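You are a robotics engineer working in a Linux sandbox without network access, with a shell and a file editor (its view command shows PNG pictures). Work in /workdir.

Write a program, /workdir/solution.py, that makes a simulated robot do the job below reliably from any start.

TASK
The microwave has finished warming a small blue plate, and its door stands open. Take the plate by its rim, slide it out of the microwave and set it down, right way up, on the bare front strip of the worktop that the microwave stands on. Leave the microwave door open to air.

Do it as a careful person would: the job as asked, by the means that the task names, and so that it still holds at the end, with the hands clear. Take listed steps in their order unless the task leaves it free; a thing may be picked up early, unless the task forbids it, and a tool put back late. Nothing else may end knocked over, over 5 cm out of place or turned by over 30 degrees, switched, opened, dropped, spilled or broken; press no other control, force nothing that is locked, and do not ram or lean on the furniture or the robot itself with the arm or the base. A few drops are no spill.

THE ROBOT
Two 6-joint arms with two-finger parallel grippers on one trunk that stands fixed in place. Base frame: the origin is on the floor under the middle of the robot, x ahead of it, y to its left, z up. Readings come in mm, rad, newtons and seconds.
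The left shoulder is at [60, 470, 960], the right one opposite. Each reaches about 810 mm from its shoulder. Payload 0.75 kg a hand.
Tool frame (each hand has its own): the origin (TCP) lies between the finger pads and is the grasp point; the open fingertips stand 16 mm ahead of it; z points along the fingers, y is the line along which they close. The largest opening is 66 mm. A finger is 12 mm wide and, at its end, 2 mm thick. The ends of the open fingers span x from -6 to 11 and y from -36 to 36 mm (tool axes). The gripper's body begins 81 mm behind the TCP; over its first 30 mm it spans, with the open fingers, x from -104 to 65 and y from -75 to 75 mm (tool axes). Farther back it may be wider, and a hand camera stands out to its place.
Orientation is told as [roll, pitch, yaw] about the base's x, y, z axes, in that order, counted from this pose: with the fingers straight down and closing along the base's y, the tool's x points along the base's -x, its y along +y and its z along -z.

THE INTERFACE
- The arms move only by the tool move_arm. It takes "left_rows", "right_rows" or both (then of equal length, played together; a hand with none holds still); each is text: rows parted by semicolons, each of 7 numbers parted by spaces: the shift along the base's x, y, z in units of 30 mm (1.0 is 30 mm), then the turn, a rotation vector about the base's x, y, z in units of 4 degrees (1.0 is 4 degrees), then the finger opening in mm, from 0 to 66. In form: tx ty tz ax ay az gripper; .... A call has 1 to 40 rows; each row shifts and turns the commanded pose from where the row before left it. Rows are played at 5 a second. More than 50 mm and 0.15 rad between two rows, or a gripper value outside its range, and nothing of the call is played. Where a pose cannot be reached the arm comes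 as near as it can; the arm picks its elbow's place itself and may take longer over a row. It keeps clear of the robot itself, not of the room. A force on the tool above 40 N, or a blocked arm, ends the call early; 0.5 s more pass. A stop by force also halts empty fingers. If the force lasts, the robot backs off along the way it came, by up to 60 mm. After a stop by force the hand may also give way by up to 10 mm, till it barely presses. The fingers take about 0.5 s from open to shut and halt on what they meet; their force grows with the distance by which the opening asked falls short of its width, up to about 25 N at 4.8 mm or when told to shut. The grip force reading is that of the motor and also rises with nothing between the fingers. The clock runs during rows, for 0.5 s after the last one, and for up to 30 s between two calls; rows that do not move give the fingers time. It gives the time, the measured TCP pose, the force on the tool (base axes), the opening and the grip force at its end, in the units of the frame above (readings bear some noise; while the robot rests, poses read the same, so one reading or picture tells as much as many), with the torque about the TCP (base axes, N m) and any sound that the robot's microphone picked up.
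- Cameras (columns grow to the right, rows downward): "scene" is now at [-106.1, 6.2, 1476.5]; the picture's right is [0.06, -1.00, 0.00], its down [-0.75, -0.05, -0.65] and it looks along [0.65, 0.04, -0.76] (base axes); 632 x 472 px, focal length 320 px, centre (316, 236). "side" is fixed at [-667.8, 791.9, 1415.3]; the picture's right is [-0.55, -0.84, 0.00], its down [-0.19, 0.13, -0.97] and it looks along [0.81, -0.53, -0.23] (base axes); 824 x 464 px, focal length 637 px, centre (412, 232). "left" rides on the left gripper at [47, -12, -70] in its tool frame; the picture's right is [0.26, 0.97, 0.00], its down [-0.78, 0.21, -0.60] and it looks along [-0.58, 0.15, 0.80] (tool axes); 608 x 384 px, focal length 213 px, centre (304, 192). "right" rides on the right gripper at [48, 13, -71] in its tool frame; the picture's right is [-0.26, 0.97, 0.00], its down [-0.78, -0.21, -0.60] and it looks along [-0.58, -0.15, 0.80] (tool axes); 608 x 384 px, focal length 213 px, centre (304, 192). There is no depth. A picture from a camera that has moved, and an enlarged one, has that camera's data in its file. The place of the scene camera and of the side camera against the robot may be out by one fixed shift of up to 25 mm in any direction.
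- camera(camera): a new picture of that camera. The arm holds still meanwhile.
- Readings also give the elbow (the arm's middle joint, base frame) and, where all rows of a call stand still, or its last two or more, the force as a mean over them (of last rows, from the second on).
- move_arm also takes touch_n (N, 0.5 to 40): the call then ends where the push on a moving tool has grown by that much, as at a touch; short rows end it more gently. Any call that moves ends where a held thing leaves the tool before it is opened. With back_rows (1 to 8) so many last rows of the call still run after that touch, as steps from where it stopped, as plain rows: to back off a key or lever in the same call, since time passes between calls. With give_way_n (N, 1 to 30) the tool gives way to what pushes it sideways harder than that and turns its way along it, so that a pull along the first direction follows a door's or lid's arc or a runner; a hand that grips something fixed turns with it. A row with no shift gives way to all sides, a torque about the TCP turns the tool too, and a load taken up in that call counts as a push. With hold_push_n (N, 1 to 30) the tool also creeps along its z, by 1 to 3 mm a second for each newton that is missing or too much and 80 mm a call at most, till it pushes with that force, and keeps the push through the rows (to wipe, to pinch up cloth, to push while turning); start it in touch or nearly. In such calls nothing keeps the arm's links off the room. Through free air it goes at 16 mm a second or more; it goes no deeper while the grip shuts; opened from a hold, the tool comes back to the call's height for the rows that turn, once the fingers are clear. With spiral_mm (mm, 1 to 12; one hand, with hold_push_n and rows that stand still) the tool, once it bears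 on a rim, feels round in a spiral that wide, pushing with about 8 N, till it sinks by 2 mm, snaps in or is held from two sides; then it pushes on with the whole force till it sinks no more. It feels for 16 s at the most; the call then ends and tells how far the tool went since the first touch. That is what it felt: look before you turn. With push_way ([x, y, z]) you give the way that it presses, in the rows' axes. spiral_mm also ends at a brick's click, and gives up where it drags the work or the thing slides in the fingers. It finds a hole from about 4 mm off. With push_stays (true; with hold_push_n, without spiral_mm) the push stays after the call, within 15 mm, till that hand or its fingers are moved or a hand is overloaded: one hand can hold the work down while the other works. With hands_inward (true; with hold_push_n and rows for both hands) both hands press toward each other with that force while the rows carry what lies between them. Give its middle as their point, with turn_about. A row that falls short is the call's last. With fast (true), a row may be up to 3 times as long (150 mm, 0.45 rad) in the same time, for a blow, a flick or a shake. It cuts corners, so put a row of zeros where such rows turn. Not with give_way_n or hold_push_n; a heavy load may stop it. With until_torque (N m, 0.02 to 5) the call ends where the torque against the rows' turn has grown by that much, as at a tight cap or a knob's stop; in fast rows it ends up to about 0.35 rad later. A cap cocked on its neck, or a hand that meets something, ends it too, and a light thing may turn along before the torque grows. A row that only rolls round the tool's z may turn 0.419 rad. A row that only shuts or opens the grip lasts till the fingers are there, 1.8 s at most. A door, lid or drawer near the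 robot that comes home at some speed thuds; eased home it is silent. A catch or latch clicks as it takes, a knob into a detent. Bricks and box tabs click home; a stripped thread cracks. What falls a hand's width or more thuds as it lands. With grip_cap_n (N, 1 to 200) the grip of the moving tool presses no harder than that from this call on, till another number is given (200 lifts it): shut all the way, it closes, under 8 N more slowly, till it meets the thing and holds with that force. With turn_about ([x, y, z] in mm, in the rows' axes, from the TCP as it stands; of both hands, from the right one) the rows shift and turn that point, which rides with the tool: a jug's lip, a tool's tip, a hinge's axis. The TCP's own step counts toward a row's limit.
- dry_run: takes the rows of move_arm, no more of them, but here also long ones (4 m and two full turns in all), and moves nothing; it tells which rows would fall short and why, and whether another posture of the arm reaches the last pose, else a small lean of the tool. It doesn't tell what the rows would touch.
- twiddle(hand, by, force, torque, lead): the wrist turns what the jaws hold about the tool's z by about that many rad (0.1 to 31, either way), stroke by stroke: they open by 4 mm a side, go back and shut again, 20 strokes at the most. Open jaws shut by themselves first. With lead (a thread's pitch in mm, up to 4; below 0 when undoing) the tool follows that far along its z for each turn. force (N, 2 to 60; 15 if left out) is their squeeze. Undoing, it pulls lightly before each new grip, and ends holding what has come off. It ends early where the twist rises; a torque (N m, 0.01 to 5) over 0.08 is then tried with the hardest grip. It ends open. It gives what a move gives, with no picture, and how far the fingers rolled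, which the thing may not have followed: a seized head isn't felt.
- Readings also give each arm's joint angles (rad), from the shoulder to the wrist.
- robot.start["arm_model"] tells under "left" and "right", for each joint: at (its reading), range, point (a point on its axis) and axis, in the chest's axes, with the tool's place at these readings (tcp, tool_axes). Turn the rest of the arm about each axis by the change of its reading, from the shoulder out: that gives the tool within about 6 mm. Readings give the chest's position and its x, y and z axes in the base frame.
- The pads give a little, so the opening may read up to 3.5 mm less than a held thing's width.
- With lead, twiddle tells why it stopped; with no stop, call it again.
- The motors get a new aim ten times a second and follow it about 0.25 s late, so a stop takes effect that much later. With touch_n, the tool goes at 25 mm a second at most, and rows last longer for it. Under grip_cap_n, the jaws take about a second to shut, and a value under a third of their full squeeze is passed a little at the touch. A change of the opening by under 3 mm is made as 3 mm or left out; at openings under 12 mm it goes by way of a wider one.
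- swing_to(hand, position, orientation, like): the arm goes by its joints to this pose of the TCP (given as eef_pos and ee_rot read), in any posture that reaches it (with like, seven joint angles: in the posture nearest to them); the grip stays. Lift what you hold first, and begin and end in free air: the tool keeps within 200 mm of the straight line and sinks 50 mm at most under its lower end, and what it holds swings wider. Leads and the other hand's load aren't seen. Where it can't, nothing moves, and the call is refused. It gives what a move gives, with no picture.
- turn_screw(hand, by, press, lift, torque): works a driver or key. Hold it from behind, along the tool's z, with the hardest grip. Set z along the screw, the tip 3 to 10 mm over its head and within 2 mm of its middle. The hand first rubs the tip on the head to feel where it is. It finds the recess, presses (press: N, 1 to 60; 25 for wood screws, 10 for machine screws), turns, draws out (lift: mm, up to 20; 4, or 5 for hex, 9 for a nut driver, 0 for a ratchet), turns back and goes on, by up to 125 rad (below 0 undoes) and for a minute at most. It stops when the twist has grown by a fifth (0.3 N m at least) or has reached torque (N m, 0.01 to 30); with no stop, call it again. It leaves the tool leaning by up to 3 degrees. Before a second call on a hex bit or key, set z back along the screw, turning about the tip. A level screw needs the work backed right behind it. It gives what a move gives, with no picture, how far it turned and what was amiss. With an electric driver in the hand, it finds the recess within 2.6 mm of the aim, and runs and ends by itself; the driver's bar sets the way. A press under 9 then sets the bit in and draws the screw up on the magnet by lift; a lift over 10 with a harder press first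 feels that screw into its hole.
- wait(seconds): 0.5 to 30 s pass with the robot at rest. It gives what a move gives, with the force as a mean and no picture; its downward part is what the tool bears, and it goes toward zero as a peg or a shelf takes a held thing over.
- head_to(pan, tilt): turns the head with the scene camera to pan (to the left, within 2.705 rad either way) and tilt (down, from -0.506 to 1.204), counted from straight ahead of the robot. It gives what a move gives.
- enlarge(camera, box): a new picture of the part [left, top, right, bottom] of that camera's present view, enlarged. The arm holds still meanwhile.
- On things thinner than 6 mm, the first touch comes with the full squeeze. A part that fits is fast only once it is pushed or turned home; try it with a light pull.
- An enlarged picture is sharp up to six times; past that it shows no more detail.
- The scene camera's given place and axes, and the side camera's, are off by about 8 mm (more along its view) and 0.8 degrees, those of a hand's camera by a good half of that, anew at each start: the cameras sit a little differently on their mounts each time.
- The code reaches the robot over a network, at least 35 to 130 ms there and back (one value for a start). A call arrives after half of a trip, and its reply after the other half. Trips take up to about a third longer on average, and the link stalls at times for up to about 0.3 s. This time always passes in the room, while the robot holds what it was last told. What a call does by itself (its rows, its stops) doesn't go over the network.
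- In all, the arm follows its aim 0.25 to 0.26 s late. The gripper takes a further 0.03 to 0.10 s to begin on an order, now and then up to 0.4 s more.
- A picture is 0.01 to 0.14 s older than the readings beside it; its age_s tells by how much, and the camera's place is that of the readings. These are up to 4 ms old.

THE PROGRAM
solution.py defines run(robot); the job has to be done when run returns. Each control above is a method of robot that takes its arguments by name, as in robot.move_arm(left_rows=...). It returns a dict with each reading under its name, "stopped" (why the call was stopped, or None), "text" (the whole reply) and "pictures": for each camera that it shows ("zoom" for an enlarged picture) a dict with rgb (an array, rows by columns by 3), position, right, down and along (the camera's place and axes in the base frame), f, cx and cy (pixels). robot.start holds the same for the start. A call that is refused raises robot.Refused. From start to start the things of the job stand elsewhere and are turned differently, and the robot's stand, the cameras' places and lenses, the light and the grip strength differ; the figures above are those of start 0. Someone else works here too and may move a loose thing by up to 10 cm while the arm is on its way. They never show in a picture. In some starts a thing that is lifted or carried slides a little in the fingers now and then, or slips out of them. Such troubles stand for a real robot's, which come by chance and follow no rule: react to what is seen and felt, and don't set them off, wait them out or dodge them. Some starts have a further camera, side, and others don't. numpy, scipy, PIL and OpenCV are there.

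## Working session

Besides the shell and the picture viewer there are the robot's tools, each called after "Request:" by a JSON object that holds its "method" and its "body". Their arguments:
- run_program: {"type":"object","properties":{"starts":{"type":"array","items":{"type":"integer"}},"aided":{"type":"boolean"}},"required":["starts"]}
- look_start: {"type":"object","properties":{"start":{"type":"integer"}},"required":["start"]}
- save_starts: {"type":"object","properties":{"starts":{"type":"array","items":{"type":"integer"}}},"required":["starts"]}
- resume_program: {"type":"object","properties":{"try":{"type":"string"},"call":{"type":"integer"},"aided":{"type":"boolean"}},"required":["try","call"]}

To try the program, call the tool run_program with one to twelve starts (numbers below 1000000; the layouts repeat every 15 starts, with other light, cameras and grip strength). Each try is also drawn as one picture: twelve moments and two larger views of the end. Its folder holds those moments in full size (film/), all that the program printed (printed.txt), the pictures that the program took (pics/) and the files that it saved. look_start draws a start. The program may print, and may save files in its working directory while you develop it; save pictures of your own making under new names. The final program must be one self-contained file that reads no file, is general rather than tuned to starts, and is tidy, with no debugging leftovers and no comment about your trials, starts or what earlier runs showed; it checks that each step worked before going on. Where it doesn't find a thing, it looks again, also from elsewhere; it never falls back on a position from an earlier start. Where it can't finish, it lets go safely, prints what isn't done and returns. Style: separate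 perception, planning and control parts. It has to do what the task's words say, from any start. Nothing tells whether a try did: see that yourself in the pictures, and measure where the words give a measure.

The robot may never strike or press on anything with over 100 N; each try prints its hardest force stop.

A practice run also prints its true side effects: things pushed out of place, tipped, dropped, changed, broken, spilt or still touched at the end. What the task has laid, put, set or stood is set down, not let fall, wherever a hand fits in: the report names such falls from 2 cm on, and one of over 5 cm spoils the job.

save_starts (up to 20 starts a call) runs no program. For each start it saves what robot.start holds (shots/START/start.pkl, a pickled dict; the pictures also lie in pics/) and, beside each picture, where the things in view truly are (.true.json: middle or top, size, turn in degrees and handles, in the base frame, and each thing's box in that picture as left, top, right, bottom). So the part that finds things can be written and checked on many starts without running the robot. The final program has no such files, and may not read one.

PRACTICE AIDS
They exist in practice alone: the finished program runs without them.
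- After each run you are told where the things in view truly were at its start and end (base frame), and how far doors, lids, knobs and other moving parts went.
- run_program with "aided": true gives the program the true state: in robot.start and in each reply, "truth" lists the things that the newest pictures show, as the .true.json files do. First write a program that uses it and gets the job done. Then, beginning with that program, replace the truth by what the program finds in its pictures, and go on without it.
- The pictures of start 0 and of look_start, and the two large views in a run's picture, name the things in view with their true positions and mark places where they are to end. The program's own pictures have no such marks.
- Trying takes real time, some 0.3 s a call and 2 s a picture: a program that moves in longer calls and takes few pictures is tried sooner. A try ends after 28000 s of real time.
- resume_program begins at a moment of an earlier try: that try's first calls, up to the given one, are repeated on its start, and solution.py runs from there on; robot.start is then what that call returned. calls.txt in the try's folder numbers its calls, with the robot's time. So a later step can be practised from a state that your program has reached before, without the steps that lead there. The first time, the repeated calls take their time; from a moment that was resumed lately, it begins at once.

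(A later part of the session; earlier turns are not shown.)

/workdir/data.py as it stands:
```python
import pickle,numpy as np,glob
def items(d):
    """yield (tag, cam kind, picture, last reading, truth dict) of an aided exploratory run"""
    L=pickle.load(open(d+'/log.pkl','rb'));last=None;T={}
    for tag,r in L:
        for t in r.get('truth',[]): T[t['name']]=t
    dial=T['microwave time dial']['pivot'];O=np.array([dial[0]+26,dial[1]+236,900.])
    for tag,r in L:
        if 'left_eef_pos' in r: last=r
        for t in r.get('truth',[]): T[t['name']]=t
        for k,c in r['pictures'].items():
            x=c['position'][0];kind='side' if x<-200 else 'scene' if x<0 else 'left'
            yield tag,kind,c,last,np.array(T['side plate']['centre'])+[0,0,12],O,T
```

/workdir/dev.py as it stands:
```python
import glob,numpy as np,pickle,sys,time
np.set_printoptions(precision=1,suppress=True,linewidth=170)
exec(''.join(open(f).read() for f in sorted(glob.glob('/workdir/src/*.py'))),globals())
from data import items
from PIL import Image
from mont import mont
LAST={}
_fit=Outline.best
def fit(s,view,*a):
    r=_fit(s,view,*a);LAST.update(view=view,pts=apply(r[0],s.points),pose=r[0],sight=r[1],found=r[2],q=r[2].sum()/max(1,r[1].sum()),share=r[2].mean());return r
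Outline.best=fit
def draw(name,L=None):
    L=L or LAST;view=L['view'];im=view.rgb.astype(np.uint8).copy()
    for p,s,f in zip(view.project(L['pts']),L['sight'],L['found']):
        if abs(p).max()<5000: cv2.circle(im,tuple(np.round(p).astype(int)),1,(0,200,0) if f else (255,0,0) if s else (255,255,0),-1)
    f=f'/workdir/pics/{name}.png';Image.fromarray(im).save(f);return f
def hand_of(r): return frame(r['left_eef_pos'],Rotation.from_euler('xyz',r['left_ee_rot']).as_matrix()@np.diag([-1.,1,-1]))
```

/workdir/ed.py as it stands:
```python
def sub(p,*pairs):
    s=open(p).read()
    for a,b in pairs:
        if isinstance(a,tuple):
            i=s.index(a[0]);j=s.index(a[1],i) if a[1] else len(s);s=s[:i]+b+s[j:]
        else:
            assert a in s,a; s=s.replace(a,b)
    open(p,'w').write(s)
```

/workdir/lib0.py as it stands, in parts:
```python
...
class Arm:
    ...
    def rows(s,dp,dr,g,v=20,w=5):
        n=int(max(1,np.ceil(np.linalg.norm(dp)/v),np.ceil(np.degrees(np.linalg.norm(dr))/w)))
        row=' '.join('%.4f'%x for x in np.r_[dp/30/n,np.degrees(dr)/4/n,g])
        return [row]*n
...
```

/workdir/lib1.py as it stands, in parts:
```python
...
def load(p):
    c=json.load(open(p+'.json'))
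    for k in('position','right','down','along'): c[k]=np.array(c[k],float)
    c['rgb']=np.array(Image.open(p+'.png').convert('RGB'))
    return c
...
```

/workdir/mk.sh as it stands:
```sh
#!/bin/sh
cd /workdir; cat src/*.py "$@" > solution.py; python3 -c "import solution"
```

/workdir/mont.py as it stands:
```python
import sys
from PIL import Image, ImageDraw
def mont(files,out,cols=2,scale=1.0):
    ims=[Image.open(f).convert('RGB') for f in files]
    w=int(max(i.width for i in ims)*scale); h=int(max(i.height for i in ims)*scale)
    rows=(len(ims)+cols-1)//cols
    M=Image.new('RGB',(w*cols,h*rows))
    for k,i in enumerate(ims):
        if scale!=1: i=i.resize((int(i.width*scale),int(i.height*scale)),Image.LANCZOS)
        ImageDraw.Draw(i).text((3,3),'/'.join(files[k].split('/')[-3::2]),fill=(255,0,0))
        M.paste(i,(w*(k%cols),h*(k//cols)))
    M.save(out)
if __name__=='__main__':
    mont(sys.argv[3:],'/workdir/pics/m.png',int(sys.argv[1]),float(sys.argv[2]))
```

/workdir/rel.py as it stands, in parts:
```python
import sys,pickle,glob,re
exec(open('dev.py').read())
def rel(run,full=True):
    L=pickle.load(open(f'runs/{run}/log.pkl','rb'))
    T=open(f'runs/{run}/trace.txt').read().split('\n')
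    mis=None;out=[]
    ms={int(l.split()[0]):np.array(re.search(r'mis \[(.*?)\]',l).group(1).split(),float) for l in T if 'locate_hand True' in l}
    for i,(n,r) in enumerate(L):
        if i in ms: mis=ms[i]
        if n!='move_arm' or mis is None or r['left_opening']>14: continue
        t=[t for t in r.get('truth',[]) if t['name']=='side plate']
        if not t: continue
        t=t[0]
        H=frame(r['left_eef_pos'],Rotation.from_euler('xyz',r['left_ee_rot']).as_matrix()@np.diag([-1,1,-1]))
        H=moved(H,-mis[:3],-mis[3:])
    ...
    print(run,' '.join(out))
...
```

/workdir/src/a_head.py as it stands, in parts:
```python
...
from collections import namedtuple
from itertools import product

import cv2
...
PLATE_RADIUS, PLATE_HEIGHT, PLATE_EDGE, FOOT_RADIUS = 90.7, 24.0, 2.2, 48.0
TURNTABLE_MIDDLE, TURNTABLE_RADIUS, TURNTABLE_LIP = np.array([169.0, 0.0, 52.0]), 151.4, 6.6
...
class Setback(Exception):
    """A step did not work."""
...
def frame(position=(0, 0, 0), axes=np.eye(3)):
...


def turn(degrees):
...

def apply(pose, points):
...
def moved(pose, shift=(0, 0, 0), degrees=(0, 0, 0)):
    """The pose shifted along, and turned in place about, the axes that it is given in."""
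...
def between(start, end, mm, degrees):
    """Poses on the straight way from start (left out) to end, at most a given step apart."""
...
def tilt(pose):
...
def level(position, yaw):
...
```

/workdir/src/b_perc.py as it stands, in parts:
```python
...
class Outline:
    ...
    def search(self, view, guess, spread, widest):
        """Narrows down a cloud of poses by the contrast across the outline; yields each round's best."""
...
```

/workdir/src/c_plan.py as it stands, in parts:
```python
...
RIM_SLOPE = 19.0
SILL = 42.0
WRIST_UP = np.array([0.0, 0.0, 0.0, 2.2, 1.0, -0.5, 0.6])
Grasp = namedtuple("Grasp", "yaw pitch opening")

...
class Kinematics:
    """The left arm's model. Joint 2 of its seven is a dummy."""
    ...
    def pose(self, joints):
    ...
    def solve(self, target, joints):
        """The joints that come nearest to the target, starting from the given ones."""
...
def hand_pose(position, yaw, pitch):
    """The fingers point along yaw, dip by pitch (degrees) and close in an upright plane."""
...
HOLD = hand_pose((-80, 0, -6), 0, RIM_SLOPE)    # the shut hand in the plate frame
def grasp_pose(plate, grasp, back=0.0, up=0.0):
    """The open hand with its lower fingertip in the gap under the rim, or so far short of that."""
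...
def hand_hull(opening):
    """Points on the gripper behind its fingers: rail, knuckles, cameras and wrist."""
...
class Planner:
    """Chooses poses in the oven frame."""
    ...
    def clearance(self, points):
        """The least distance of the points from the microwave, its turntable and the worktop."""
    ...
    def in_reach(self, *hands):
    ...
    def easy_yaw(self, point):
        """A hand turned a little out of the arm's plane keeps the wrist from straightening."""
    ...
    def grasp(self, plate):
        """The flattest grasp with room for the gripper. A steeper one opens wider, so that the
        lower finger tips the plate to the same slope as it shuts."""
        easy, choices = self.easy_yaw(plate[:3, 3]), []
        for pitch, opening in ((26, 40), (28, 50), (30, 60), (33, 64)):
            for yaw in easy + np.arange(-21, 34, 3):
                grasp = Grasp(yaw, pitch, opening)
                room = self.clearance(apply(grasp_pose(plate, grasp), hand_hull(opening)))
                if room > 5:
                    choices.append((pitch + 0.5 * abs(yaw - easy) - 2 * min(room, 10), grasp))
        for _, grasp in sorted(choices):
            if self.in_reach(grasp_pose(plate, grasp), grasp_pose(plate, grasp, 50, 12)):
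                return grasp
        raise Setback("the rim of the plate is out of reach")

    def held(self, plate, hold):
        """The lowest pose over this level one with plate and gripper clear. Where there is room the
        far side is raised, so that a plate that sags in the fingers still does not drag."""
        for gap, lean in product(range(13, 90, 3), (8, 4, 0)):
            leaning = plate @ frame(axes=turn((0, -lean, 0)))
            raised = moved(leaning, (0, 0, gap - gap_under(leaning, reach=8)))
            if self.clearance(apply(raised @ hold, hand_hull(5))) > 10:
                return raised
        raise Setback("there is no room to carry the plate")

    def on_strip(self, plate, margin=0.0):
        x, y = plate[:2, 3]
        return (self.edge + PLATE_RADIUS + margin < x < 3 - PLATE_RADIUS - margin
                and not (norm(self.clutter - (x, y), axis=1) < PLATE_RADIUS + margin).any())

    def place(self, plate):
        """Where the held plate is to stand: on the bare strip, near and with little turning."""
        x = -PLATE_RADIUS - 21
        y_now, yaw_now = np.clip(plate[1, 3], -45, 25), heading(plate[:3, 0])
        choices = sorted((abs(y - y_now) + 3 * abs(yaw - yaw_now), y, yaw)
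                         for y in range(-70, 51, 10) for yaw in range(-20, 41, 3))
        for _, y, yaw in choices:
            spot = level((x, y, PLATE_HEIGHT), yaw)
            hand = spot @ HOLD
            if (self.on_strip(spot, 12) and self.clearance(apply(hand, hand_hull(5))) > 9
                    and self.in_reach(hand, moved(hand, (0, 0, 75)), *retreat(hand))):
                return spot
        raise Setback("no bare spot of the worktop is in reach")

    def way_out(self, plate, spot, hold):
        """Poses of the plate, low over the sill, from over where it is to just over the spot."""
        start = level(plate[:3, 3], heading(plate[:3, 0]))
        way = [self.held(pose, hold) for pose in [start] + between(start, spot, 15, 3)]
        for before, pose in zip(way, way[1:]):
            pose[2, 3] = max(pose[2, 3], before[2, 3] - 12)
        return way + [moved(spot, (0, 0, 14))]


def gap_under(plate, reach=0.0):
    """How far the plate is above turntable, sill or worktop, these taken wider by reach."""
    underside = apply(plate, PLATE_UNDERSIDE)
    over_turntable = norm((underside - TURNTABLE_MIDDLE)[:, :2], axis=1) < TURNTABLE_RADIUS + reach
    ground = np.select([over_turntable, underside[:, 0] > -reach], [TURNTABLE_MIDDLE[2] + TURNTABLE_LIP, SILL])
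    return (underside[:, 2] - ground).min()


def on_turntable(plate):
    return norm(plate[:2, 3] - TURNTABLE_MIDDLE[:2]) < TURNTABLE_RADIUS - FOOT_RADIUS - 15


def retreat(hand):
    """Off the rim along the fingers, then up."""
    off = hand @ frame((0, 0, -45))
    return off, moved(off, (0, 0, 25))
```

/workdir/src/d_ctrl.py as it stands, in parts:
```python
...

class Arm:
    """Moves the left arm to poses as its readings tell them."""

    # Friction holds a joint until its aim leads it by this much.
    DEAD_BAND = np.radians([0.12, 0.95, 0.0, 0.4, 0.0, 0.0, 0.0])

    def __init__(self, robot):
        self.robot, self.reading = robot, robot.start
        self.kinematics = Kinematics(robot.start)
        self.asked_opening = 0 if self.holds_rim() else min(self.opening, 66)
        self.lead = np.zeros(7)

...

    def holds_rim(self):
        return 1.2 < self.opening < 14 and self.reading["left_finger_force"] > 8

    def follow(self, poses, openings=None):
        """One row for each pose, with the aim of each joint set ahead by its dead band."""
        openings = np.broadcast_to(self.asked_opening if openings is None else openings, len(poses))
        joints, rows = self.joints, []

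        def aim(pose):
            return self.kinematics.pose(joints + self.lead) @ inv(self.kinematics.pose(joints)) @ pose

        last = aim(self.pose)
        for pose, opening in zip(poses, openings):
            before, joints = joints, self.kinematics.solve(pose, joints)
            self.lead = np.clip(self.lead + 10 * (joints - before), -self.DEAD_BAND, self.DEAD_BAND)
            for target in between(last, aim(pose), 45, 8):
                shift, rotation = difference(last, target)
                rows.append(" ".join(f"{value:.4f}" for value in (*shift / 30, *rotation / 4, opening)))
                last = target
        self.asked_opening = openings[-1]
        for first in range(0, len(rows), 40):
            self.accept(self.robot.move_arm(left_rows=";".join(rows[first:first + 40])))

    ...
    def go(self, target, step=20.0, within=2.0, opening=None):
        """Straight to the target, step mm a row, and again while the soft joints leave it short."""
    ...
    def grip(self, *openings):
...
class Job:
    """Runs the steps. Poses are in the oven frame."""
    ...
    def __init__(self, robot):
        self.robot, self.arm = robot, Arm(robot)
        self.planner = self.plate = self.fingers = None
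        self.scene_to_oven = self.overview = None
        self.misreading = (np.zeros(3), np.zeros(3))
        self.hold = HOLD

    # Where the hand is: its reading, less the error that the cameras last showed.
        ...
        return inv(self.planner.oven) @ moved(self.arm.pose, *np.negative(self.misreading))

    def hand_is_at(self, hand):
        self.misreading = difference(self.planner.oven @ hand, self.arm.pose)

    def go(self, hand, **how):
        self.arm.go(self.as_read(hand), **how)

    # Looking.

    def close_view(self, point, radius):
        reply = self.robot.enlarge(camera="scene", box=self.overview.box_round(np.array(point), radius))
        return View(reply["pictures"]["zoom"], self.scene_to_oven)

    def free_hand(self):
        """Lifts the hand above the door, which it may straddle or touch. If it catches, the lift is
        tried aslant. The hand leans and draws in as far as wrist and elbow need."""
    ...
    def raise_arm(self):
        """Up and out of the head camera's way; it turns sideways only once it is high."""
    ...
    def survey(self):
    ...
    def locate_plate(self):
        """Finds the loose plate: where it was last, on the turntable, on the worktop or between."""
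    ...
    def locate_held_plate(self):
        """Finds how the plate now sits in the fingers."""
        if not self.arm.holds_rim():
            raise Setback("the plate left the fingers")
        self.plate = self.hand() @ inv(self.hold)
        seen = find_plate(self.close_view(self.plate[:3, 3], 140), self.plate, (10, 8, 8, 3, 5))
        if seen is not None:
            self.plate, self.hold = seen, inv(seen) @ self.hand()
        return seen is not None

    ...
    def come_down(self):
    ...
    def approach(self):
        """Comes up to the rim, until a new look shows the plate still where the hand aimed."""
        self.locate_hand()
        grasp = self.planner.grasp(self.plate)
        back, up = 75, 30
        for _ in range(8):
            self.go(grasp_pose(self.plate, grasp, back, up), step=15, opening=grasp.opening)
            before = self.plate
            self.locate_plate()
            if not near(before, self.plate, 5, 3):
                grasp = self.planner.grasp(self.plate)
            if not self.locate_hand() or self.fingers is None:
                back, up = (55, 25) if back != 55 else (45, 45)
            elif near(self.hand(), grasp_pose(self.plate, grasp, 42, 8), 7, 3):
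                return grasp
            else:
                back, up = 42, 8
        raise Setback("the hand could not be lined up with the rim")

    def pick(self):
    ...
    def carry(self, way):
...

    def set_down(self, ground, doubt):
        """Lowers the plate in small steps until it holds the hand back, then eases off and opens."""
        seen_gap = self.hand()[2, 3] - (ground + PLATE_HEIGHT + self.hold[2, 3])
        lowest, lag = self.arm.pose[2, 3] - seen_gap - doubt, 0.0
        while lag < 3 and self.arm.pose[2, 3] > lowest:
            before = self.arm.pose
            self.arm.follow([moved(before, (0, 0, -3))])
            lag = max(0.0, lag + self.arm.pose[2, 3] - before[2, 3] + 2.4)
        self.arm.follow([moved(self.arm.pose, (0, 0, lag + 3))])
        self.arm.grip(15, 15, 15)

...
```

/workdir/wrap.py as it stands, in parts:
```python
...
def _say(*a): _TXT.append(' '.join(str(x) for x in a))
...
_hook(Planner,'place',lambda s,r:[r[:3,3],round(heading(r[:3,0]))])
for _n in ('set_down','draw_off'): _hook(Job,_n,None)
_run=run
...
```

```bash
cd /workdir && python3 rel.py '019_*' | sed 's/:([-0-9]*,/(/g' | cut -c1-400 | head -n -1; for s in 6 8 11 13 14 58; do echo == $s; grep held runs/019_start$s/trace.txt | cut -c24-170; done
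```

```text
019_start11 25(-15,61|p28 t7 g4.0) 26(-11,61|p21 t2 g4.0) 28(-11,60|p11 t8 g4.0) 30(-11,59|p16 t2 g4.0) 32(-11,60|p16 t2 g4.0) 33(-11,59|p16 t2 g4.0) 34(-11,59|p16 t2 g4.0) 35(-10,59|p17 t2 g4.0) 36(-10,59|p17 t1 g4.0) 37(-10,60|p17 t1 g4.0) 38(-10,59|p17 t1 g4.0) 39(-10,59|p17 t1 g4.0) 40(-9,59|p16 t1 g4.0) 41(-10,59|p16 t2 g4.0) 42(-11,59|p15 t4 g4.0) 43(-9,59|p16 t2 g4.0)
019_start13 26(-8,72|p29 t6 g4.7) 27(-5,71|p20 t2 g4.7) 29(-5,69|p12 t9 g4.7) 31(-2,67|p19 t3 g4.7) 33(-3,67|p19 t2 g4.7) 34(-3,67|p19 t2 g4.7) 35(-3,67|p20 t2 g4.7) 36(-3,68|p20 t2 g4.7) 37(-3,68|p19 t2 g4.7) 38(-4,68|p20 t2 g4.7) 39(-3,67|p20 t2 g4.7) 40(-4,68|p20 t2 g4.7) 41(-3,67|p19 t2 g4.7) 42(-6,66|p19 t5 g4.7) 43(-3,68|p19 t2 g4.7)
019_start14 24(-15,59|p29 t5 g4.8) 25(-16,60|p19 t1 g4.8) 27(-17,62|p12 t7 g4.1) 29(-13,70|p16 t1 g3.9) 31(-13,70|p16 t1 g3.9) 32(-14,72|p17 t1 g3.9) 33(-14,73|p17 t1 g3.9) 34(-14,73|p17 t1 g3.9) 35(-15,73|p17 t1 g3.9) 36(-15,73|p17 t1 g3.9) 37(-14,72|p17 t1 g3.9) 38(-15,72|p17 t1 g3.9) 39(-15,73|p17 t1 g3.9) 40(-17,72|p16 t2 g3.9) 41(-18,72|p16 t4 g3.9) 42(-16,73|p16 t2 g3.9)
019_start58 29(-17,53|p27 t4 g4.9) 30(-18,53|p20 t5 g4.9) 32(-17,54|p14 t6 g4.9) 34(-16,54|p19 t2 g4.9) 36(-15,54|p19 t1 g4.9) 37(-15,54|p19 t1 g4.9) 38(-16,54|p19 t1 g4.9) 39(-16,54|p19 t1 g4.9) 40(-16,55|p19 t1 g4.9) 41(-15,55|p19 t1 g4.9) 42(-16,54|p19 t1 g4.9) 43(-16,55|p19 t1 g4.9) 44(-17,54|p19 t2 g4.9) 45(-20,53|p18 t6 g4.5) 46(-15,54|p19 t1 g4.9)
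019_start6 24(-16,42|p26 t3 g5.4) 25(-14,42|p20 t3 g5.4) 27(-15,41|p14 t8 g5.4) 29(-5,47|p20 t4 g4.8) 31(-4,47|p20 t4 g4.8) 32(-4,47|p21 t4 g4.8) 33(-4,47|p21 t5 g4.8) 34(-4,46|p21 t5 g4.8) 35(-4,47|p20 t4 g4.8) 36(-6,47|p20 t3 g4.6) 37(-7,47|p20 t1 g4.6) 38(-8,46|p20 t0 g4.6) 39(-8,46|p20 t0 g4.6) 40(-8,45|p19 t0 g4.4) 41(-7,46|p20 t1 g4.4)
019_start8 27(-22,68|p28 t7 g3.9) 28(-22,69|p20 t1 g3.9) 30(-24,68|p11 t8 g4.2) 32(-20,85|p17 t1 g3.6) 34(-19,84|p18 t2 g3.6) 35(-19,84|p18 t2 g3.6) 36(-19,85|p18 t2 g3.6) 37(-19,84|p18 t2 g3.6) 38(-19,85|p18 t2 g3.6) 39(-19,84|p18 t2 g3.6) 40(-19,84|p18 t1 g3.6) 41(-21,84|p18 t1 g3.6) 42(-21,84|p17 t1 g3.6) 43(-21,84|p17 t2 g3.6) 44(-19,84|p18 t2 g3.6)
== 6
 True [167.1 -16.1  92.   -2.5   0.9] q 1.00/0.62 hold [-74.2   1.   -1.4   0.4  22.3  -1. ] TRUE [168. -16.  91.] 3
 True [ 82.  -10.4 105.4  -7.6  -0.9] q 0.98/0.79 hold [-71.8  -1.9   0.7   0.4  21.6  -1.1] TRUE [ 84. -10. 104.] 8
 True [-115.6   -8.6   46.4    4.4    0.9] q 1.00/0.74 hold [-70.7  -2.4   1.1   0.6  15.6  -1.6] TRUE [-110.   -8.   44.] 4
== 8
 True [176.2  13.3  91.4   1.2   0. ] q 1.00/0.61 hold [-79.7   5.5  -4.1  -0.3  19.    0.7] TRUE [174.  12.  91.] 1
 True [ 91.1  11.8 104.8  -7.7  -1.5] q 0.99/0.78 hold [-78.5  10.3  -4.3  -0.   19.   -0.5] TRUE [ 91.  10. 104.] 8
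 True [-104.9   21.9   47.8    0.2    1.4] q 0.99/0.76 hold [-88.5   9.5   0.5   0.3  16.9  -1.5] TRUE [-102.   20.   47.] 1
== 11
 True [179.3   8.8  89.6   1.8   0.2] q 0.94/0.57 hold [-78.2  -0.3   1.3  -0.1  18.7   0.2] TRUE [178.   8.  89.] 2
 True [91.6  5.3 99.3 -7.3 -1.2] q 0.99/0.80 hold [-76.9  -0.9   3.3   0.   18.   -0.2] TRUE [92.  4. 99.] 8
 True [-112.    -0.8   56.2   -2.2   -0.1] q 0.98/0.79 hold [-75.1   1.6   1.6   0.1  17.9  -0.7] TRUE [-108.   -2.   56.] 2
== 13
 True [182.7  29.8 104.9  -0.9  -1. ] q 0.96/0.74 hold [-76.2  -2.9  -3.9  -0.3  20.8   0.7] TRUE [182.  30. 104.] 2
 True [ 98.3  25.  109.8  -7.9  -2.6] q 1.00/0.74 hold [-74.5  -3.1  -3.7  -0.4  20.7   1.1] TRUE [100.  25. 108.] 9
 True [-123.3   19.1   56.8   -2.    -0.8] q 1.00/0.83 hold [-66.9  -0.7  -5.5  -0.4  20.9   1.3] TRUE [-117.   20.   54.] 3
== 14
 True [182.4 -14.1  97.3  -0.2  -0.6] q 0.98/0.80 hold [-82.8  -3.8  -2.6  -0.3  19.7   0.8] TRUE [178. -16.  98.] 1
 True [ 86.8 -14.1 102.9  -6.   -2.5] q 1.00/0.84 hold [-83.6  -5.6  -2.2  -0.4  18.    1.3] TRUE [ 85. -16. 104.] 7
 True [-113.2  -15.5   53.5   -1.    -0.7] q 1.00/0.82 hold [-85.4  -6.5  -2.1  -0.5  17.2   1.9] TRUE [-109.  -16.   52.] 1
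== 58
 True [170.6 -29.3  95.4  -2.7  -3.7] q 0.97/0.76 hold [-78.    0.8  -2.6  -1.4  22.9   3.5] TRUE [170. -28.  94.] 5
 True [ 86.5 -25.3 105.3  -5.7  -0.4] q 0.99/0.76 hold [-77.7  -0.1  -3.   -1.3  19.9   3.1] TRUE [ 88. -25. 104.] 6
 True [-118.8  -19.5   54.    -1.3   -0.5] q 1.00/0.77 hold [-72.3   1.   -3.8  -1.5  19.9   3.6] TRUE [-114.  -19.   52.] 2
```

```bash
cd /workdir && grep -E '^ *(2[5-9]|3[0-3]|4[0-9]) ' runs/019_start11/trace.txt | cut -c1-170; cat > t3.py <<'E'
exec(open('dev.py').read())
import re
run='019_start11'
L=pickle.load(open(f'runs/{run}/log.pkl','rb'));T=open(f'runs/{run}/trace.txt').read()
K=Kinematics(L[0][1]);O=np.array(re.search(r'survey \[(.*?)\]',T).group(1).split(),float)
P=Planner(K,level(O,0),-230,np.zeros((0,2)))
pl=level((91,5,99),11);spot=P.place(pl)
t=time.time();way=P.way_out(pl,spot,HOLD);print(time.time()-t)
q=WRIST_UP
for w in way:
    q=K.solve(P.oven@w@HOLD,q);print(w[:3,3],round(tilt(w)),np.degrees(q[[0,1,3,4,5]]))
E
python3 t3.py
```

```text
25 move 9 [103.3  -2.4  90.6   7.6  27.7  -0. ] F [-4  0  3] g 4.0 33 q [1.47, -0.35]   TRUE [179.   7.  82.] 7
   25 place [-111.7    0.    24. ] 16
26 move 3 [101.9  -2.   93.3   7.7  20.5   0.1] F [3 1 5] g 4.0 33 q [1.03, -0.44]   TRUE [178.   8.  89.] 2
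   27 locate_held_plate True [179.3   8.8  89.6   1.8   0.2] q 0.94/0.57 hold [-78.2  -0.3   1.3  -0.1  18.7   0.2] TRUE [178.   8.  89.] 2
28 move 9 [16.2 -8.8 92.6  9.9 10.6 -0.2] F [ 16  -4 -10] g 4.0 33 q [0.83, -0.82]   TRUE [93.  4. 99.] 8
   29 locate_held_plate True [91.6  5.3 99.3 -7.3 -1.2] q 0.99/0.80 hold [-76.9  -0.9   3.3   0.   18.   -0.2] TRUE [92.  4. 99.] 8
30 move 21 [-184.5  -20.4   55.    16.4   15.8   -0.2] F [ -2  -2 -18] g 4.0 33 q [1.57, -1.24]   TRUE [-108.   -2.   56.] 2
   31 locate_held_plate True [-112.    -0.8   56.2   -2.2   -0.1] q 0.98/0.79 hold [-75.1   1.6   1.6   0.1  17.9  -0.7] TRUE [-108.   -2.   56.] 2
32 move 1 [-184.7  -18.3   49.7   16.8   16.2   -0.7] F [-2 -3  6] g 4.0 33 q [1.57, -1.24]   TRUE [-108.    1.   50.] 2
33 move 1 [-184.8  -17.3   46.8   17.1   16.5   -0.9] F [ 1 -2  6] g 4.0 32 q [1.57, -1.24]   TRUE [-109.    2.   47.] 2
40 move 1 [-185.3  -18.1   26.5   17.    16.4   -0.8] F [2 0 6] g 4.0 33 q [1.53, -1.24]   TRUE [-110.    2.   25.] 1
41 move 1 [-184.8  -18.    26.2   16.9   16.    -0.7] F [ 0  1 11] g 4.0 33 q [1.52, -1.25]   TRUE [-109.    2.   26.] 2
42 move 1 [-183.5  -18.9   25.7   16.7   15.5   -0.5] F [-5 -1 17] g 4.0 33 q [1.5, -1.25]   TRUE [-108.    1.   27.] 4
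43 move 1 [-184.2  -18.5   29.8   16.5   16.2   -0.2] F [  1  -3 -16] g 4.0 32 q [1.52, -1.24]   TRUE [-109.    2.   29.] 2
44 move 3 [-183.8  -19.1   31.2   16.3   16.     0.2] F [  2  -5 -14] g 14.9 0 q [1.52, -1.24]   TRUE [-108.    2.   24.] 0
45 move 6 [-226.2  -32.5   43.2   16.2   15.7   -0.1] F [  2   2 -14] g 14.9 0 q [1.78, -1.36]   TRUE [-108.    2.   24.] 0
46 move 2 [-225.6  -30.8   68.1   16.1   16.     0.2] F [ -1   1 -14] g 14.9 0 q [1.81, -1.39]   TRUE [-108.    2.   24.] 0
   47 locate_plate [-111.7    2.9   24.    -0.2    0. ] q 0.97/0.81 TRUE [-108.    2.   24.] 0
0.00920248031616211
[ 91.   5. 102.] 8 [ 19.7   9.2 130.6  43.8 -46.3]
[ 77.5   4.7 102. ] 8 [ 21.1   7.6 133.   45.6 -47.8]
[ 64.    4.3 102. ] 8 [ 22.6   6.1 135.3  47.5 -49.2]
[ 50.5   4.  101.6] 8 [ 24.3   4.6 137.6  49.4 -50.8]
[36.9  3.7 99.7] 8 [ 26.    3.5 139.9  51.2 -52.6]
[23.4  3.3 97.7] 8 [ 27.9   2.4 142.   53.2 -54.4]
[ 9.9  3.  96.5] 8 [ 30.    1.2 144.1  55.5 -56.1]
[-3.6  2.7 94.2] 8 [ 32.2   0.3 146.1  57.7 -58. ]
[-17.1   2.3  92. ] 8 [ 34.7  -0.5 148.1  60.1 -59.9]
[-30.6   2.   91.1] 8 [ 37.3  -1.6 149.8  62.9 -61.8]
[-44.1   1.7  87.2] 4 [ 39.6  -6.3 150.4  70.3 -58.2]
[-57.6   1.3  75.2] 4 [ 42.7  -4.7 152.6  71.5 -61.3]
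[-71.2   1.   73.8] 0 [ 45.  -10.  152.6  79.8 -58.3]
[-84.7   0.7  61.8] 4 [ 49.5  -3.2 155.9  76.6 -66.4]
[-98.2   0.3  51.2] 4 [ 53.2  -0.9 157.4  79.2 -69. ]
[-111.7    0.    43.4] 8 [ 57.9   7.2 158.8  79.9 -76.2]
[-111.7    0.    38. ] 0 [ 56.1  -3.2 158.   84.9 -66.5]
```

```bash
cd /workdir && python3 - <<'E'
from ed import sub
sub('src/c_plan.py',
("grasp_pose(plate, grasp, 50, 12)","grasp_pose(plate, grasp, 55, 25)"),
(("    def held(self","    def on_strip"),'''    def held(self, plate, hold):
        """The lowest pose over this level one with plate and gripper clear. Across the turntable's
        lip the far side is raised, so that a plate that sags in the fingers does not catch there."""
        lean = np.interp(plate[0, 3], (-60, 0, 100, 160), (0, 7, 7, 0))
        plate = plate @ frame(axes=turn((0, -lean, 0)))
        for gap in range(13, 90, 2):
            raised = moved(plate, (0, 0, gap - gap_under(plate, reach=8)))
            if self.clearance(apply(raised @ hold, hand_hull(5))) > 10:
                return raised
        raise Setback("there is no room to carry the plate")

'''),
('''        return way + [moved(spot, (0, 0, 14))]

''','''        return way + [moved(spot, (0, 0, 14))]

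    def drag(self, plate):
        """The shut hand with its tips in the well of a plate that leans on the sill, and the shift
        that draws the plate off it."""
        well = apply(plate, np.array([[-40, 0, 4 - PLATE_HEIGHT]]))[0]
        shift = np.array([STRIP_X - plate[0, 3], 0, 0])
        shift[0] += plate[0, 3] - 40 - well[0]
        for yaw in self.easy_yaw(well) + np.arange(0, 41, 4):
            hand = hand_pose(well, yaw, 52) @ frame((0, 0, -16))
            poses = [moved(hand, shift * k + (0, 0, up)) for k in (0, 1) for up in (0, 70)]
            if self.in_reach(*poses) and self.clearance(apply(hand, hand_hull(0))) > 10:
                return hand, shift
        raise Setback("the leaning plate is out of reach")

'''),
("        x = -PLATE_RADIUS - 21\n",""),("level((x, y, PLATE_HEIGHT), yaw)","level((STRIP_X, y, PLATE_HEIGHT), yaw)"),
("SILL = 42.0\n","SILL = 42.0\nSTRIP_X = -PLATE_RADIUS - 22\n"),
("def retreat(hand)",'''def leans_on_sill(plate):
    return plate[0, 3] < 20 and plate[0, 2] < -0.07


def retreat(hand)'''))
sub('src/a_head.py',("from itertools import product\n",""))
sub('src/d_ctrl.py',
("0 if self.holds_rim() else min(self.opening, 66)","min(self.opening, 66)"),
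(("    def holds_rim","    def follow"),""),
("def follow(self, poses, openings=None):","def follow(self, poses, openings=None, **options):"),
('";".join(rows[first:first + 40])))','";".join(rows[first:first + 40]), **options))'),
("        self.hold = HOLD\n",""),("self.planner = self.plate = self.fingers = None","self.planner = self.plate = self.hold = self.fingers = None"),
("        if not self.arm.holds_rim():\n            raise Setback(\"the plate left","        if not self.holds_plate():\n            raise Setback(\"the plate left"),
("        if not self.arm.holds_rim():\n            raise Setback(\"the fingers missed","        if not SHUT < self.arm.opening < 12:\n            raise Setback(\"the fingers missed"),
("    # Looking.",'''    def holds_plate(self):
        return self.hold is not None and self.arm.opening > SHUT

    # Looking.'''),
("class Arm:","SHUT = 1.2      # the fingers read less than this with nothing between them\n\n\nclass Arm:"),
("back, up = 75, 30","back, up = (75, 30) if self.fingers is None else (55, 25)"),
(("    def set_down(self",None),'''    def touch_down(self, gap, doubt):
        """Lowers the hand by gap, give or take doubt, the last part in small steps until something
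        holds it back. Gives by how much it then lags."""
        lowest, lag = self.arm.pose[2, 3] - gap - doubt, 0.0
        if gap > doubt + 10:
            self.arm.go(moved(self.arm.pose, (0, 0, doubt + 7 - gap)), step=6, within=4)
        while lag < 3 and self.arm.pose[2, 3] - lag > lowest:
            before = self.arm.pose
            self.arm.follow([moved(before, (0, 0, -3))])
            lag = max(0.0, lag + self.arm.pose[2, 3] - before[2, 3] + 2.4)
        return lag

    def set_down(self, doubt):
        """The hand eases off before it opens, to leave the lower finger room."""
        lying = frame((*self.plate[:2, 3], self.hand()[2, 3] - self.hold[2, 3]))
        lag = self.touch_down(gap_under(lying), doubt)
        self.arm.follow([moved(self.arm.pose, (0, 0, lag + 3))])
        self.hold = None
        self.arm.grip(15, 15, 15)

    def bring_out(self, most_slide):
        """Each leg is planned for how the plate then sits in the fingers. If it has slid by the
        front of the turntable, it is set down there to be taken anew."""
        spot = self.planner.place(self.plate)
        self.carry(self.planner.way_out(self.plate, spot, self.hold)[:1])
        inside = list(filter(on_turntable, self.planner.way_out(self.plate, spot, self.hold)))
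        if inside and self.slide() < most_slide:
            self.carry(inside)
        if inside and self.slide() >= most_slide:
            self.set_down(doubt=TURNTABLE_LIP)
            raise Setback("the plate slid in the fingers")
        seen = self.carry(self.planner.way_out(self.plate, spot, self.hold))
        self.set_down(doubt=0 if seen else 15)

    def slide(self):
        return norm(self.hold[:2, 3]) - norm(HOLD[:2, 3])

    def drag_off_sill(self):
        """The near rim of a leaning plate lies on the worktop, where no finger gets under it."""
        hand, shift = self.planner.drag(self.plate)
        above = moved(hand, (0, 0, 70))
        self.go(moved(self.hand(), (0, 0, max(above[2, 3] - self.hand()[2, 3], 0))), within=15, opening=0)
        self.go(above, within=4)
        if self.touch_down(70, doubt=18) < 3:
            raise Setback("the fingertips did not feel the plate")
        start = self.arm.pose
        self.arm.follow(between(start, moved(start, shift), 5, 1), hold_push_n=6, push_way=[0, 0, -1])
        self.arm.go(moved(self.arm.pose, (0, 0, 45)), step=6, within=15)

    def draw_off(self):
        """Takes the empty hand away from the plate, if it is there."""
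        self.hold = None
        if SHUT < self.arm.opening < 14:
            self.arm.grip(15, 15, 15)
        offset = self.hand()[:3, 3] - self.plate[:3, 3]
        if norm(offset[:2]) < PLATE_RADIUS + 20 and offset[2] < 50:
            off, up = retreat(self.hand())
            self.go(off, step=8, within=12, opening=np.clip(self.arm.opening, 0, 66))
            self.go(up, within=15)

    def plate_is_placed(self):
        lies_flat = abs(self.plate[2, 3] - PLATE_HEIGHT) < 6 and tilt(self.plate) < 4
        return lies_flat and self.planner.on_strip(self.plate)

    def attempt(self, most_slide):
        """Does what comes next in the state found. Tells whether the plate was seen in its place."""
        if self.holds_plate():
            self.locate_held_plate()
        else:
            self.draw_off()
            self.locate_plate()
            if self.plate_is_placed():
                return True
            if leans_on_sill(self.plate):
                self.drag_off_sill()
                return False
            self.pick()
        self.bring_out(most_slide)
        return False

    def do(self):
        self.raise_arm()
        self.survey()
        self.locate_plate()
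        self.come_down()
        for count in range(12):
            try:
                if self.attempt(most_slide=7 + 2 * count):
                    return
            except Setback as setback:
                print(f"Setback: {setback}")
        raise Setback("too many attempts failed")

    def leave(self):
        """Ends with the hand empty and clear."""
        if self.holds_plate():
            self.locate_held_plate()
            self.set_down(doubt=20)
        if self.plate is not None:
            self.draw_off()
            self.go(moved(self.hand(), (0, 0, max(130 - self.hand()[2, 3], 0))), within=20)


def run(robot):
    job = Job(robot)
    for step, aim in ((job.do, "setting the plate on the worktop"), (job.leave, "taking the hand clear")):
        try:
            step()
            print(f"Done: {aim}.")
        except (Setback, robot.Refused) as reason:
            print(f"NOT done: {aim} ({reason}).")
'''))
sub('wrap.py',("('set_down','draw_off')","('set_down','drag_off_sill')"))
E
cat > xdrop.py <<'E'
_do=Job.do
def do(self):
    self.raise_arm();self.survey();self.locate_plate();self.come_down()
    for x in (45,-5,-65):
        self.pick()
        spot=self.planner.place(self.plate)
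        if self.plate[0,3]>x: way=[w for w in self.planner.way_out(self.plate,spot,self.hold) if w[0,3]>x]
        else: way=self.planner.way_out(moved(spot,(x-spot[0,3],0,0)),spot,self.hold)[::-1]
        self.carry(way)
        self.arm.grip(30,30,30,30,30,30);self.hold=None
        _say('>> DROPPED',x)
        if x>30: self.draw_off();self.locate_plate();continue
        for count in range(3):
            try:
                if self.attempt(7): break
            except Setback as e: print(e)
        else: return
Job.do=do
E
./mk.sh xdrop.py wrap.py
```

```text
(no output)
```

Request:
{"method": "run_program", "body": {"starts": [26,0], "aided": true}}

```text
start 26: the program ran to its end; ended at 127 s after 109 calls; force stops 0; side effects: none; picture: runs/020_start26/film.png
truly, at the start (base frame, mm): side plate middle [675.0, 394.0, 964.0], turned -27.0 degrees; left worktop top [430.0, -600.0, 900.0], turned -90.0 degrees; soda maker head middle [399.0, -314.0, 1221.0], slid to 0.5 (shut 0.0, open 78.0); soda bottle middle [390.0, -314.0, 1010.0], turned -90.0 degrees; microwave time dial middle [473.0, 152.0, 1057.0], turned to 0.0 degrees (shut 0.0, open 330.0); soda maker middle [440.0, -314.0, 1085.0], turned -90.0 degrees; slice of bread middle [409.0, -109.0, 921.0]; microwave start button middle [482.0, 130.0, 949.0], slid to -0.0 (shut 0.0, open 2.0); bread board middle [410.0, -109.0, 907.0], turned -90.0 degrees; soda maker gas button middle [502.0, -314.0, 1273.0], slid to -0.0 (shut 0.0, open 3.0); microwave stop button middle [482.0, 174.0, 949.0], slid to -0.0 (shut 0.0, open 2.0); milk jug middle [420.0, -470.0, 950.0], turned -90.0 degrees; toaster browning dial middle [572.0, -144.0, 938.0], turned to 100.0 degrees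 (shut 0.0, open 250.0); toaster cancel button middle [575.0, -84.0, 938.0], slid to -0.0 (shut 0.0, open 2.0); toaster lever middle [681.0, -114.0, 1026.0], slid to -0.0 (shut 0.0, open 76.0)
truly, at the end (base frame, mm): side plate middle [412.0, 386.0, 912.0], turned -23.0 degrees; left worktop top [430.0, -600.0, 900.0], turned -90.0 degrees; soda maker head middle [399.0, -314.0, 1221.0], slid to 0.5 (shut 0.0, open 78.0); soda bottle middle [390.0, -314.0, 1010.0], turned -90.0 degrees; microwave door middle [298.0, 602.0, 1051.0], turned to 100.0 degrees (shut 0.0, open 100.0); soda maker middle [440.0, -314.0, 1085.0], turned -90.0 degrees; slice of bread middle [409.0, -109.0, 921.0]; bread board middle [410.0, -109.0, 907.0], turned -90.0 degrees; microwave stop button middle [482.0, 174.0, 949.0], slid to -0.0 (shut 0.0, open 2.0); soda maker gas button middle [502.0, -314.0, 1273.0], slid to -0.0 (shut 0.0, open 3.0); microwave time dial middle [473.0, 152.0, 1057.0], turned to 0.0 degrees (shut 0.0, open 330.0); microwave start button middle [482.0, 130.0, 949.0], slid to -0.0 (shut 0.0, open 2.0); milk jug middle [420.0, -470.0, 950.0], turned -90.0 degrees; toaster browning dial middle [572.0, -144.0, 938.0], turned to 100.0 degrees (shut 0.0, open 250.0); china cupboard drawer middle [510.0, 267.0, 761.0], slid to 0.0 (shut 0.0, open 414.0); microwave turntable middle [678.0, 388.0, 948.0], turned to 0.2 degrees (shut 0.0, open 90.0)
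truly, parts that move: soda maker head slides from 0 (shut) to 78 (open) mm: 0.5 at the start, 0.5 to 0.5 on the way, 0.5 at the end; microwave time dial turns from 0 (shut) to 330 (open) degrees: 0 at the start, 0 to 0 on the way, 0 at the end; microwave start button slides from 0 (shut) to 2 (open) mm: -0 at the start, -0 to -0 on the way, -0 at the end; soda maker gas button slides from 0 (shut) to 3 (open) mm: -0 at the start, -0 to -0 on the way, -0 at the end; microwave stop button slides from 0 (shut) to 2 (open) mm: -0 at the start, -0 to -0 on the way, -0 at the end; toaster browning dial turns from 0 (shut) to 250 (open) degrees: 100 at the start, 100 to 100 on the way, 100 at the end; toaster cancel button slides from 0 (shut) to 2 (open) mm: -0 at the start, -0 to -0 on the way, -0 at the end; toaster lever slides from 0 (shut) to 76 (open) mm: -0 at the start, -0 to -0 on the way, -0 at the end
Done: setting the plate on the worktop.
Done: taking the hand clear.

start 0: the program ran to its end; ended at 116 s after 89 calls; force stops 1, the hardest at 40 N; side effects: none; picture: runs/020_start0/film.png
truly, at the start (base frame, mm): side plate middle [718.0, 475.0, 964.0], turned 171.0 degrees; left worktop top [480.0, -550.0, 900.0], turned -90.0 degrees; microwave door middle [348.0, 652.0, 1051.0], turned to 100.0 degrees (shut 0.0, open 100.0); soda maker head middle [449.0, -290.0, 1220.0], slid to 1.8 (shut 0.0, open 78.0); soda bottle middle [440.0, -290.0, 1010.0], turned -90.0 degrees; slice of bread middle [459.0, -85.0, 921.0]; soda maker middle [490.0, -290.0, 1085.0], turned -90.0 degrees; bread board middle [460.0, -85.0, 907.0], turned -90.0 degrees; soda maker gas button middle [552.0, -290.0, 1273.0], slid to -0.0 (shut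 0.0, open 3.0); milk jug middle [470.0, -420.0, 950.0], turned -90.0 degrees; sponge middle [450.0, 750.0, 916.0]; toaster browning dial middle [622.0, -120.0, 938.0], turned to 100.0 degrees (shut 0.0, open 250.0); toaster cancel button middle [625.0, -60.0, 938.0], slid to -0.0 (shut 0.0, open 2.0); microwave time dial middle [523.0, 202.0, 1057.0], turned to 0.0 degrees (shut 0.0, open 330.0); toaster lever middle [731.0, -90.0, 1026.0], slid to -0.0 (shut 0.0, open 76.0)
truly, at the end (base frame, mm): side plate middle [464.0, 449.0, 912.0], turned 168.0 degrees; left worktop top [480.0, -550.0, 900.0], turned -90.0 degrees; soda maker head middle [449.0, -290.0, 1220.0], slid to 1.8 (shut 0.0, open 78.0); soda bottle middle [440.0, -290.0, 1010.0], turned -90.0 degrees; microwave door middle [348.0, 652.0, 1051.0], turned to 100.0 degrees (shut 0.0, open 100.0); microwave stop button middle [532.0, 224.0, 949.0], slid to -0.0 (shut 0.0, open 2.0); microwave time dial middle [523.0, 202.0, 1057.0], turned to 0.0 degrees (shut 0.0, open 330.0); slice of bread middle [459.0, -85.0, 921.0]; soda maker middle [490.0, -290.0, 1085.0], turned -90.0 degrees; bread board middle [460.0, -85.0, 907.0], turned -90.0 degrees; microwave start button middle [532.0, 180.0, 949.0], slid to -0.0 (shut 0.0, open 2.0); soda maker gas button middle [552.0, -290.0, 1273.0], slid to -0.0 (shut 0.0, open 3.0); milk jug middle [470.0, -420.0, 950.0], turned -90.0 degrees; china cupboard drawer middle [560.0, 317.0, 761.0], slid to 0.0 (shut 0.0, open 414.0); sponge middle [450.0, 750.0, 916.0]; toaster browning dial middle [622.0, -120.0, 938.0], turned to 100.0 degrees (shut 0.0, open 250.0)
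truly, parts that move: microwave door turns from 0 (shut) to 100 (open) degrees: 100 at the start, 100 to 100 on the way, 100 at the end; soda maker head slides from 0 (shut) to 78 (open) mm: 1.8 at the start, 1.8 to 1.8 on the way, 1.8 at the end; soda maker gas button slides from 0 (shut) to 3 (open) mm: -0 at the start, -0 to -0 on the way, -0 at the end; toaster browning dial turns from 0 (shut) to 250 (open) degrees: 100 at the start, 100 to 100 on the way, 100 at the end; toaster cancel button slides from 0 (shut) to 2 (open) mm: -0 at the start, -0 to -0 on the way, -0 at the end; microwave time dial turns from 0 (shut) to 330 (open) degrees: 0 at the start, 0 to 0 on the way, 0 at the end; toaster lever slides from 0 (shut) to 76 (open) mm: -0 at the start, -0 to -0 on the way, -0 at the end; microwave stop button slides from 0 (shut) to 2 (open) mm: -0 at the start, -0 to -0 on the way, -0 at the end
the arm was stopped: stopped in row 5 (left hand): the force on the tool passed its limit at 40 N (the readings are from after the stop); the commanded pose is now the measured one
Done: setting the plate on the worktop.
Done: taking the hand clear.
```

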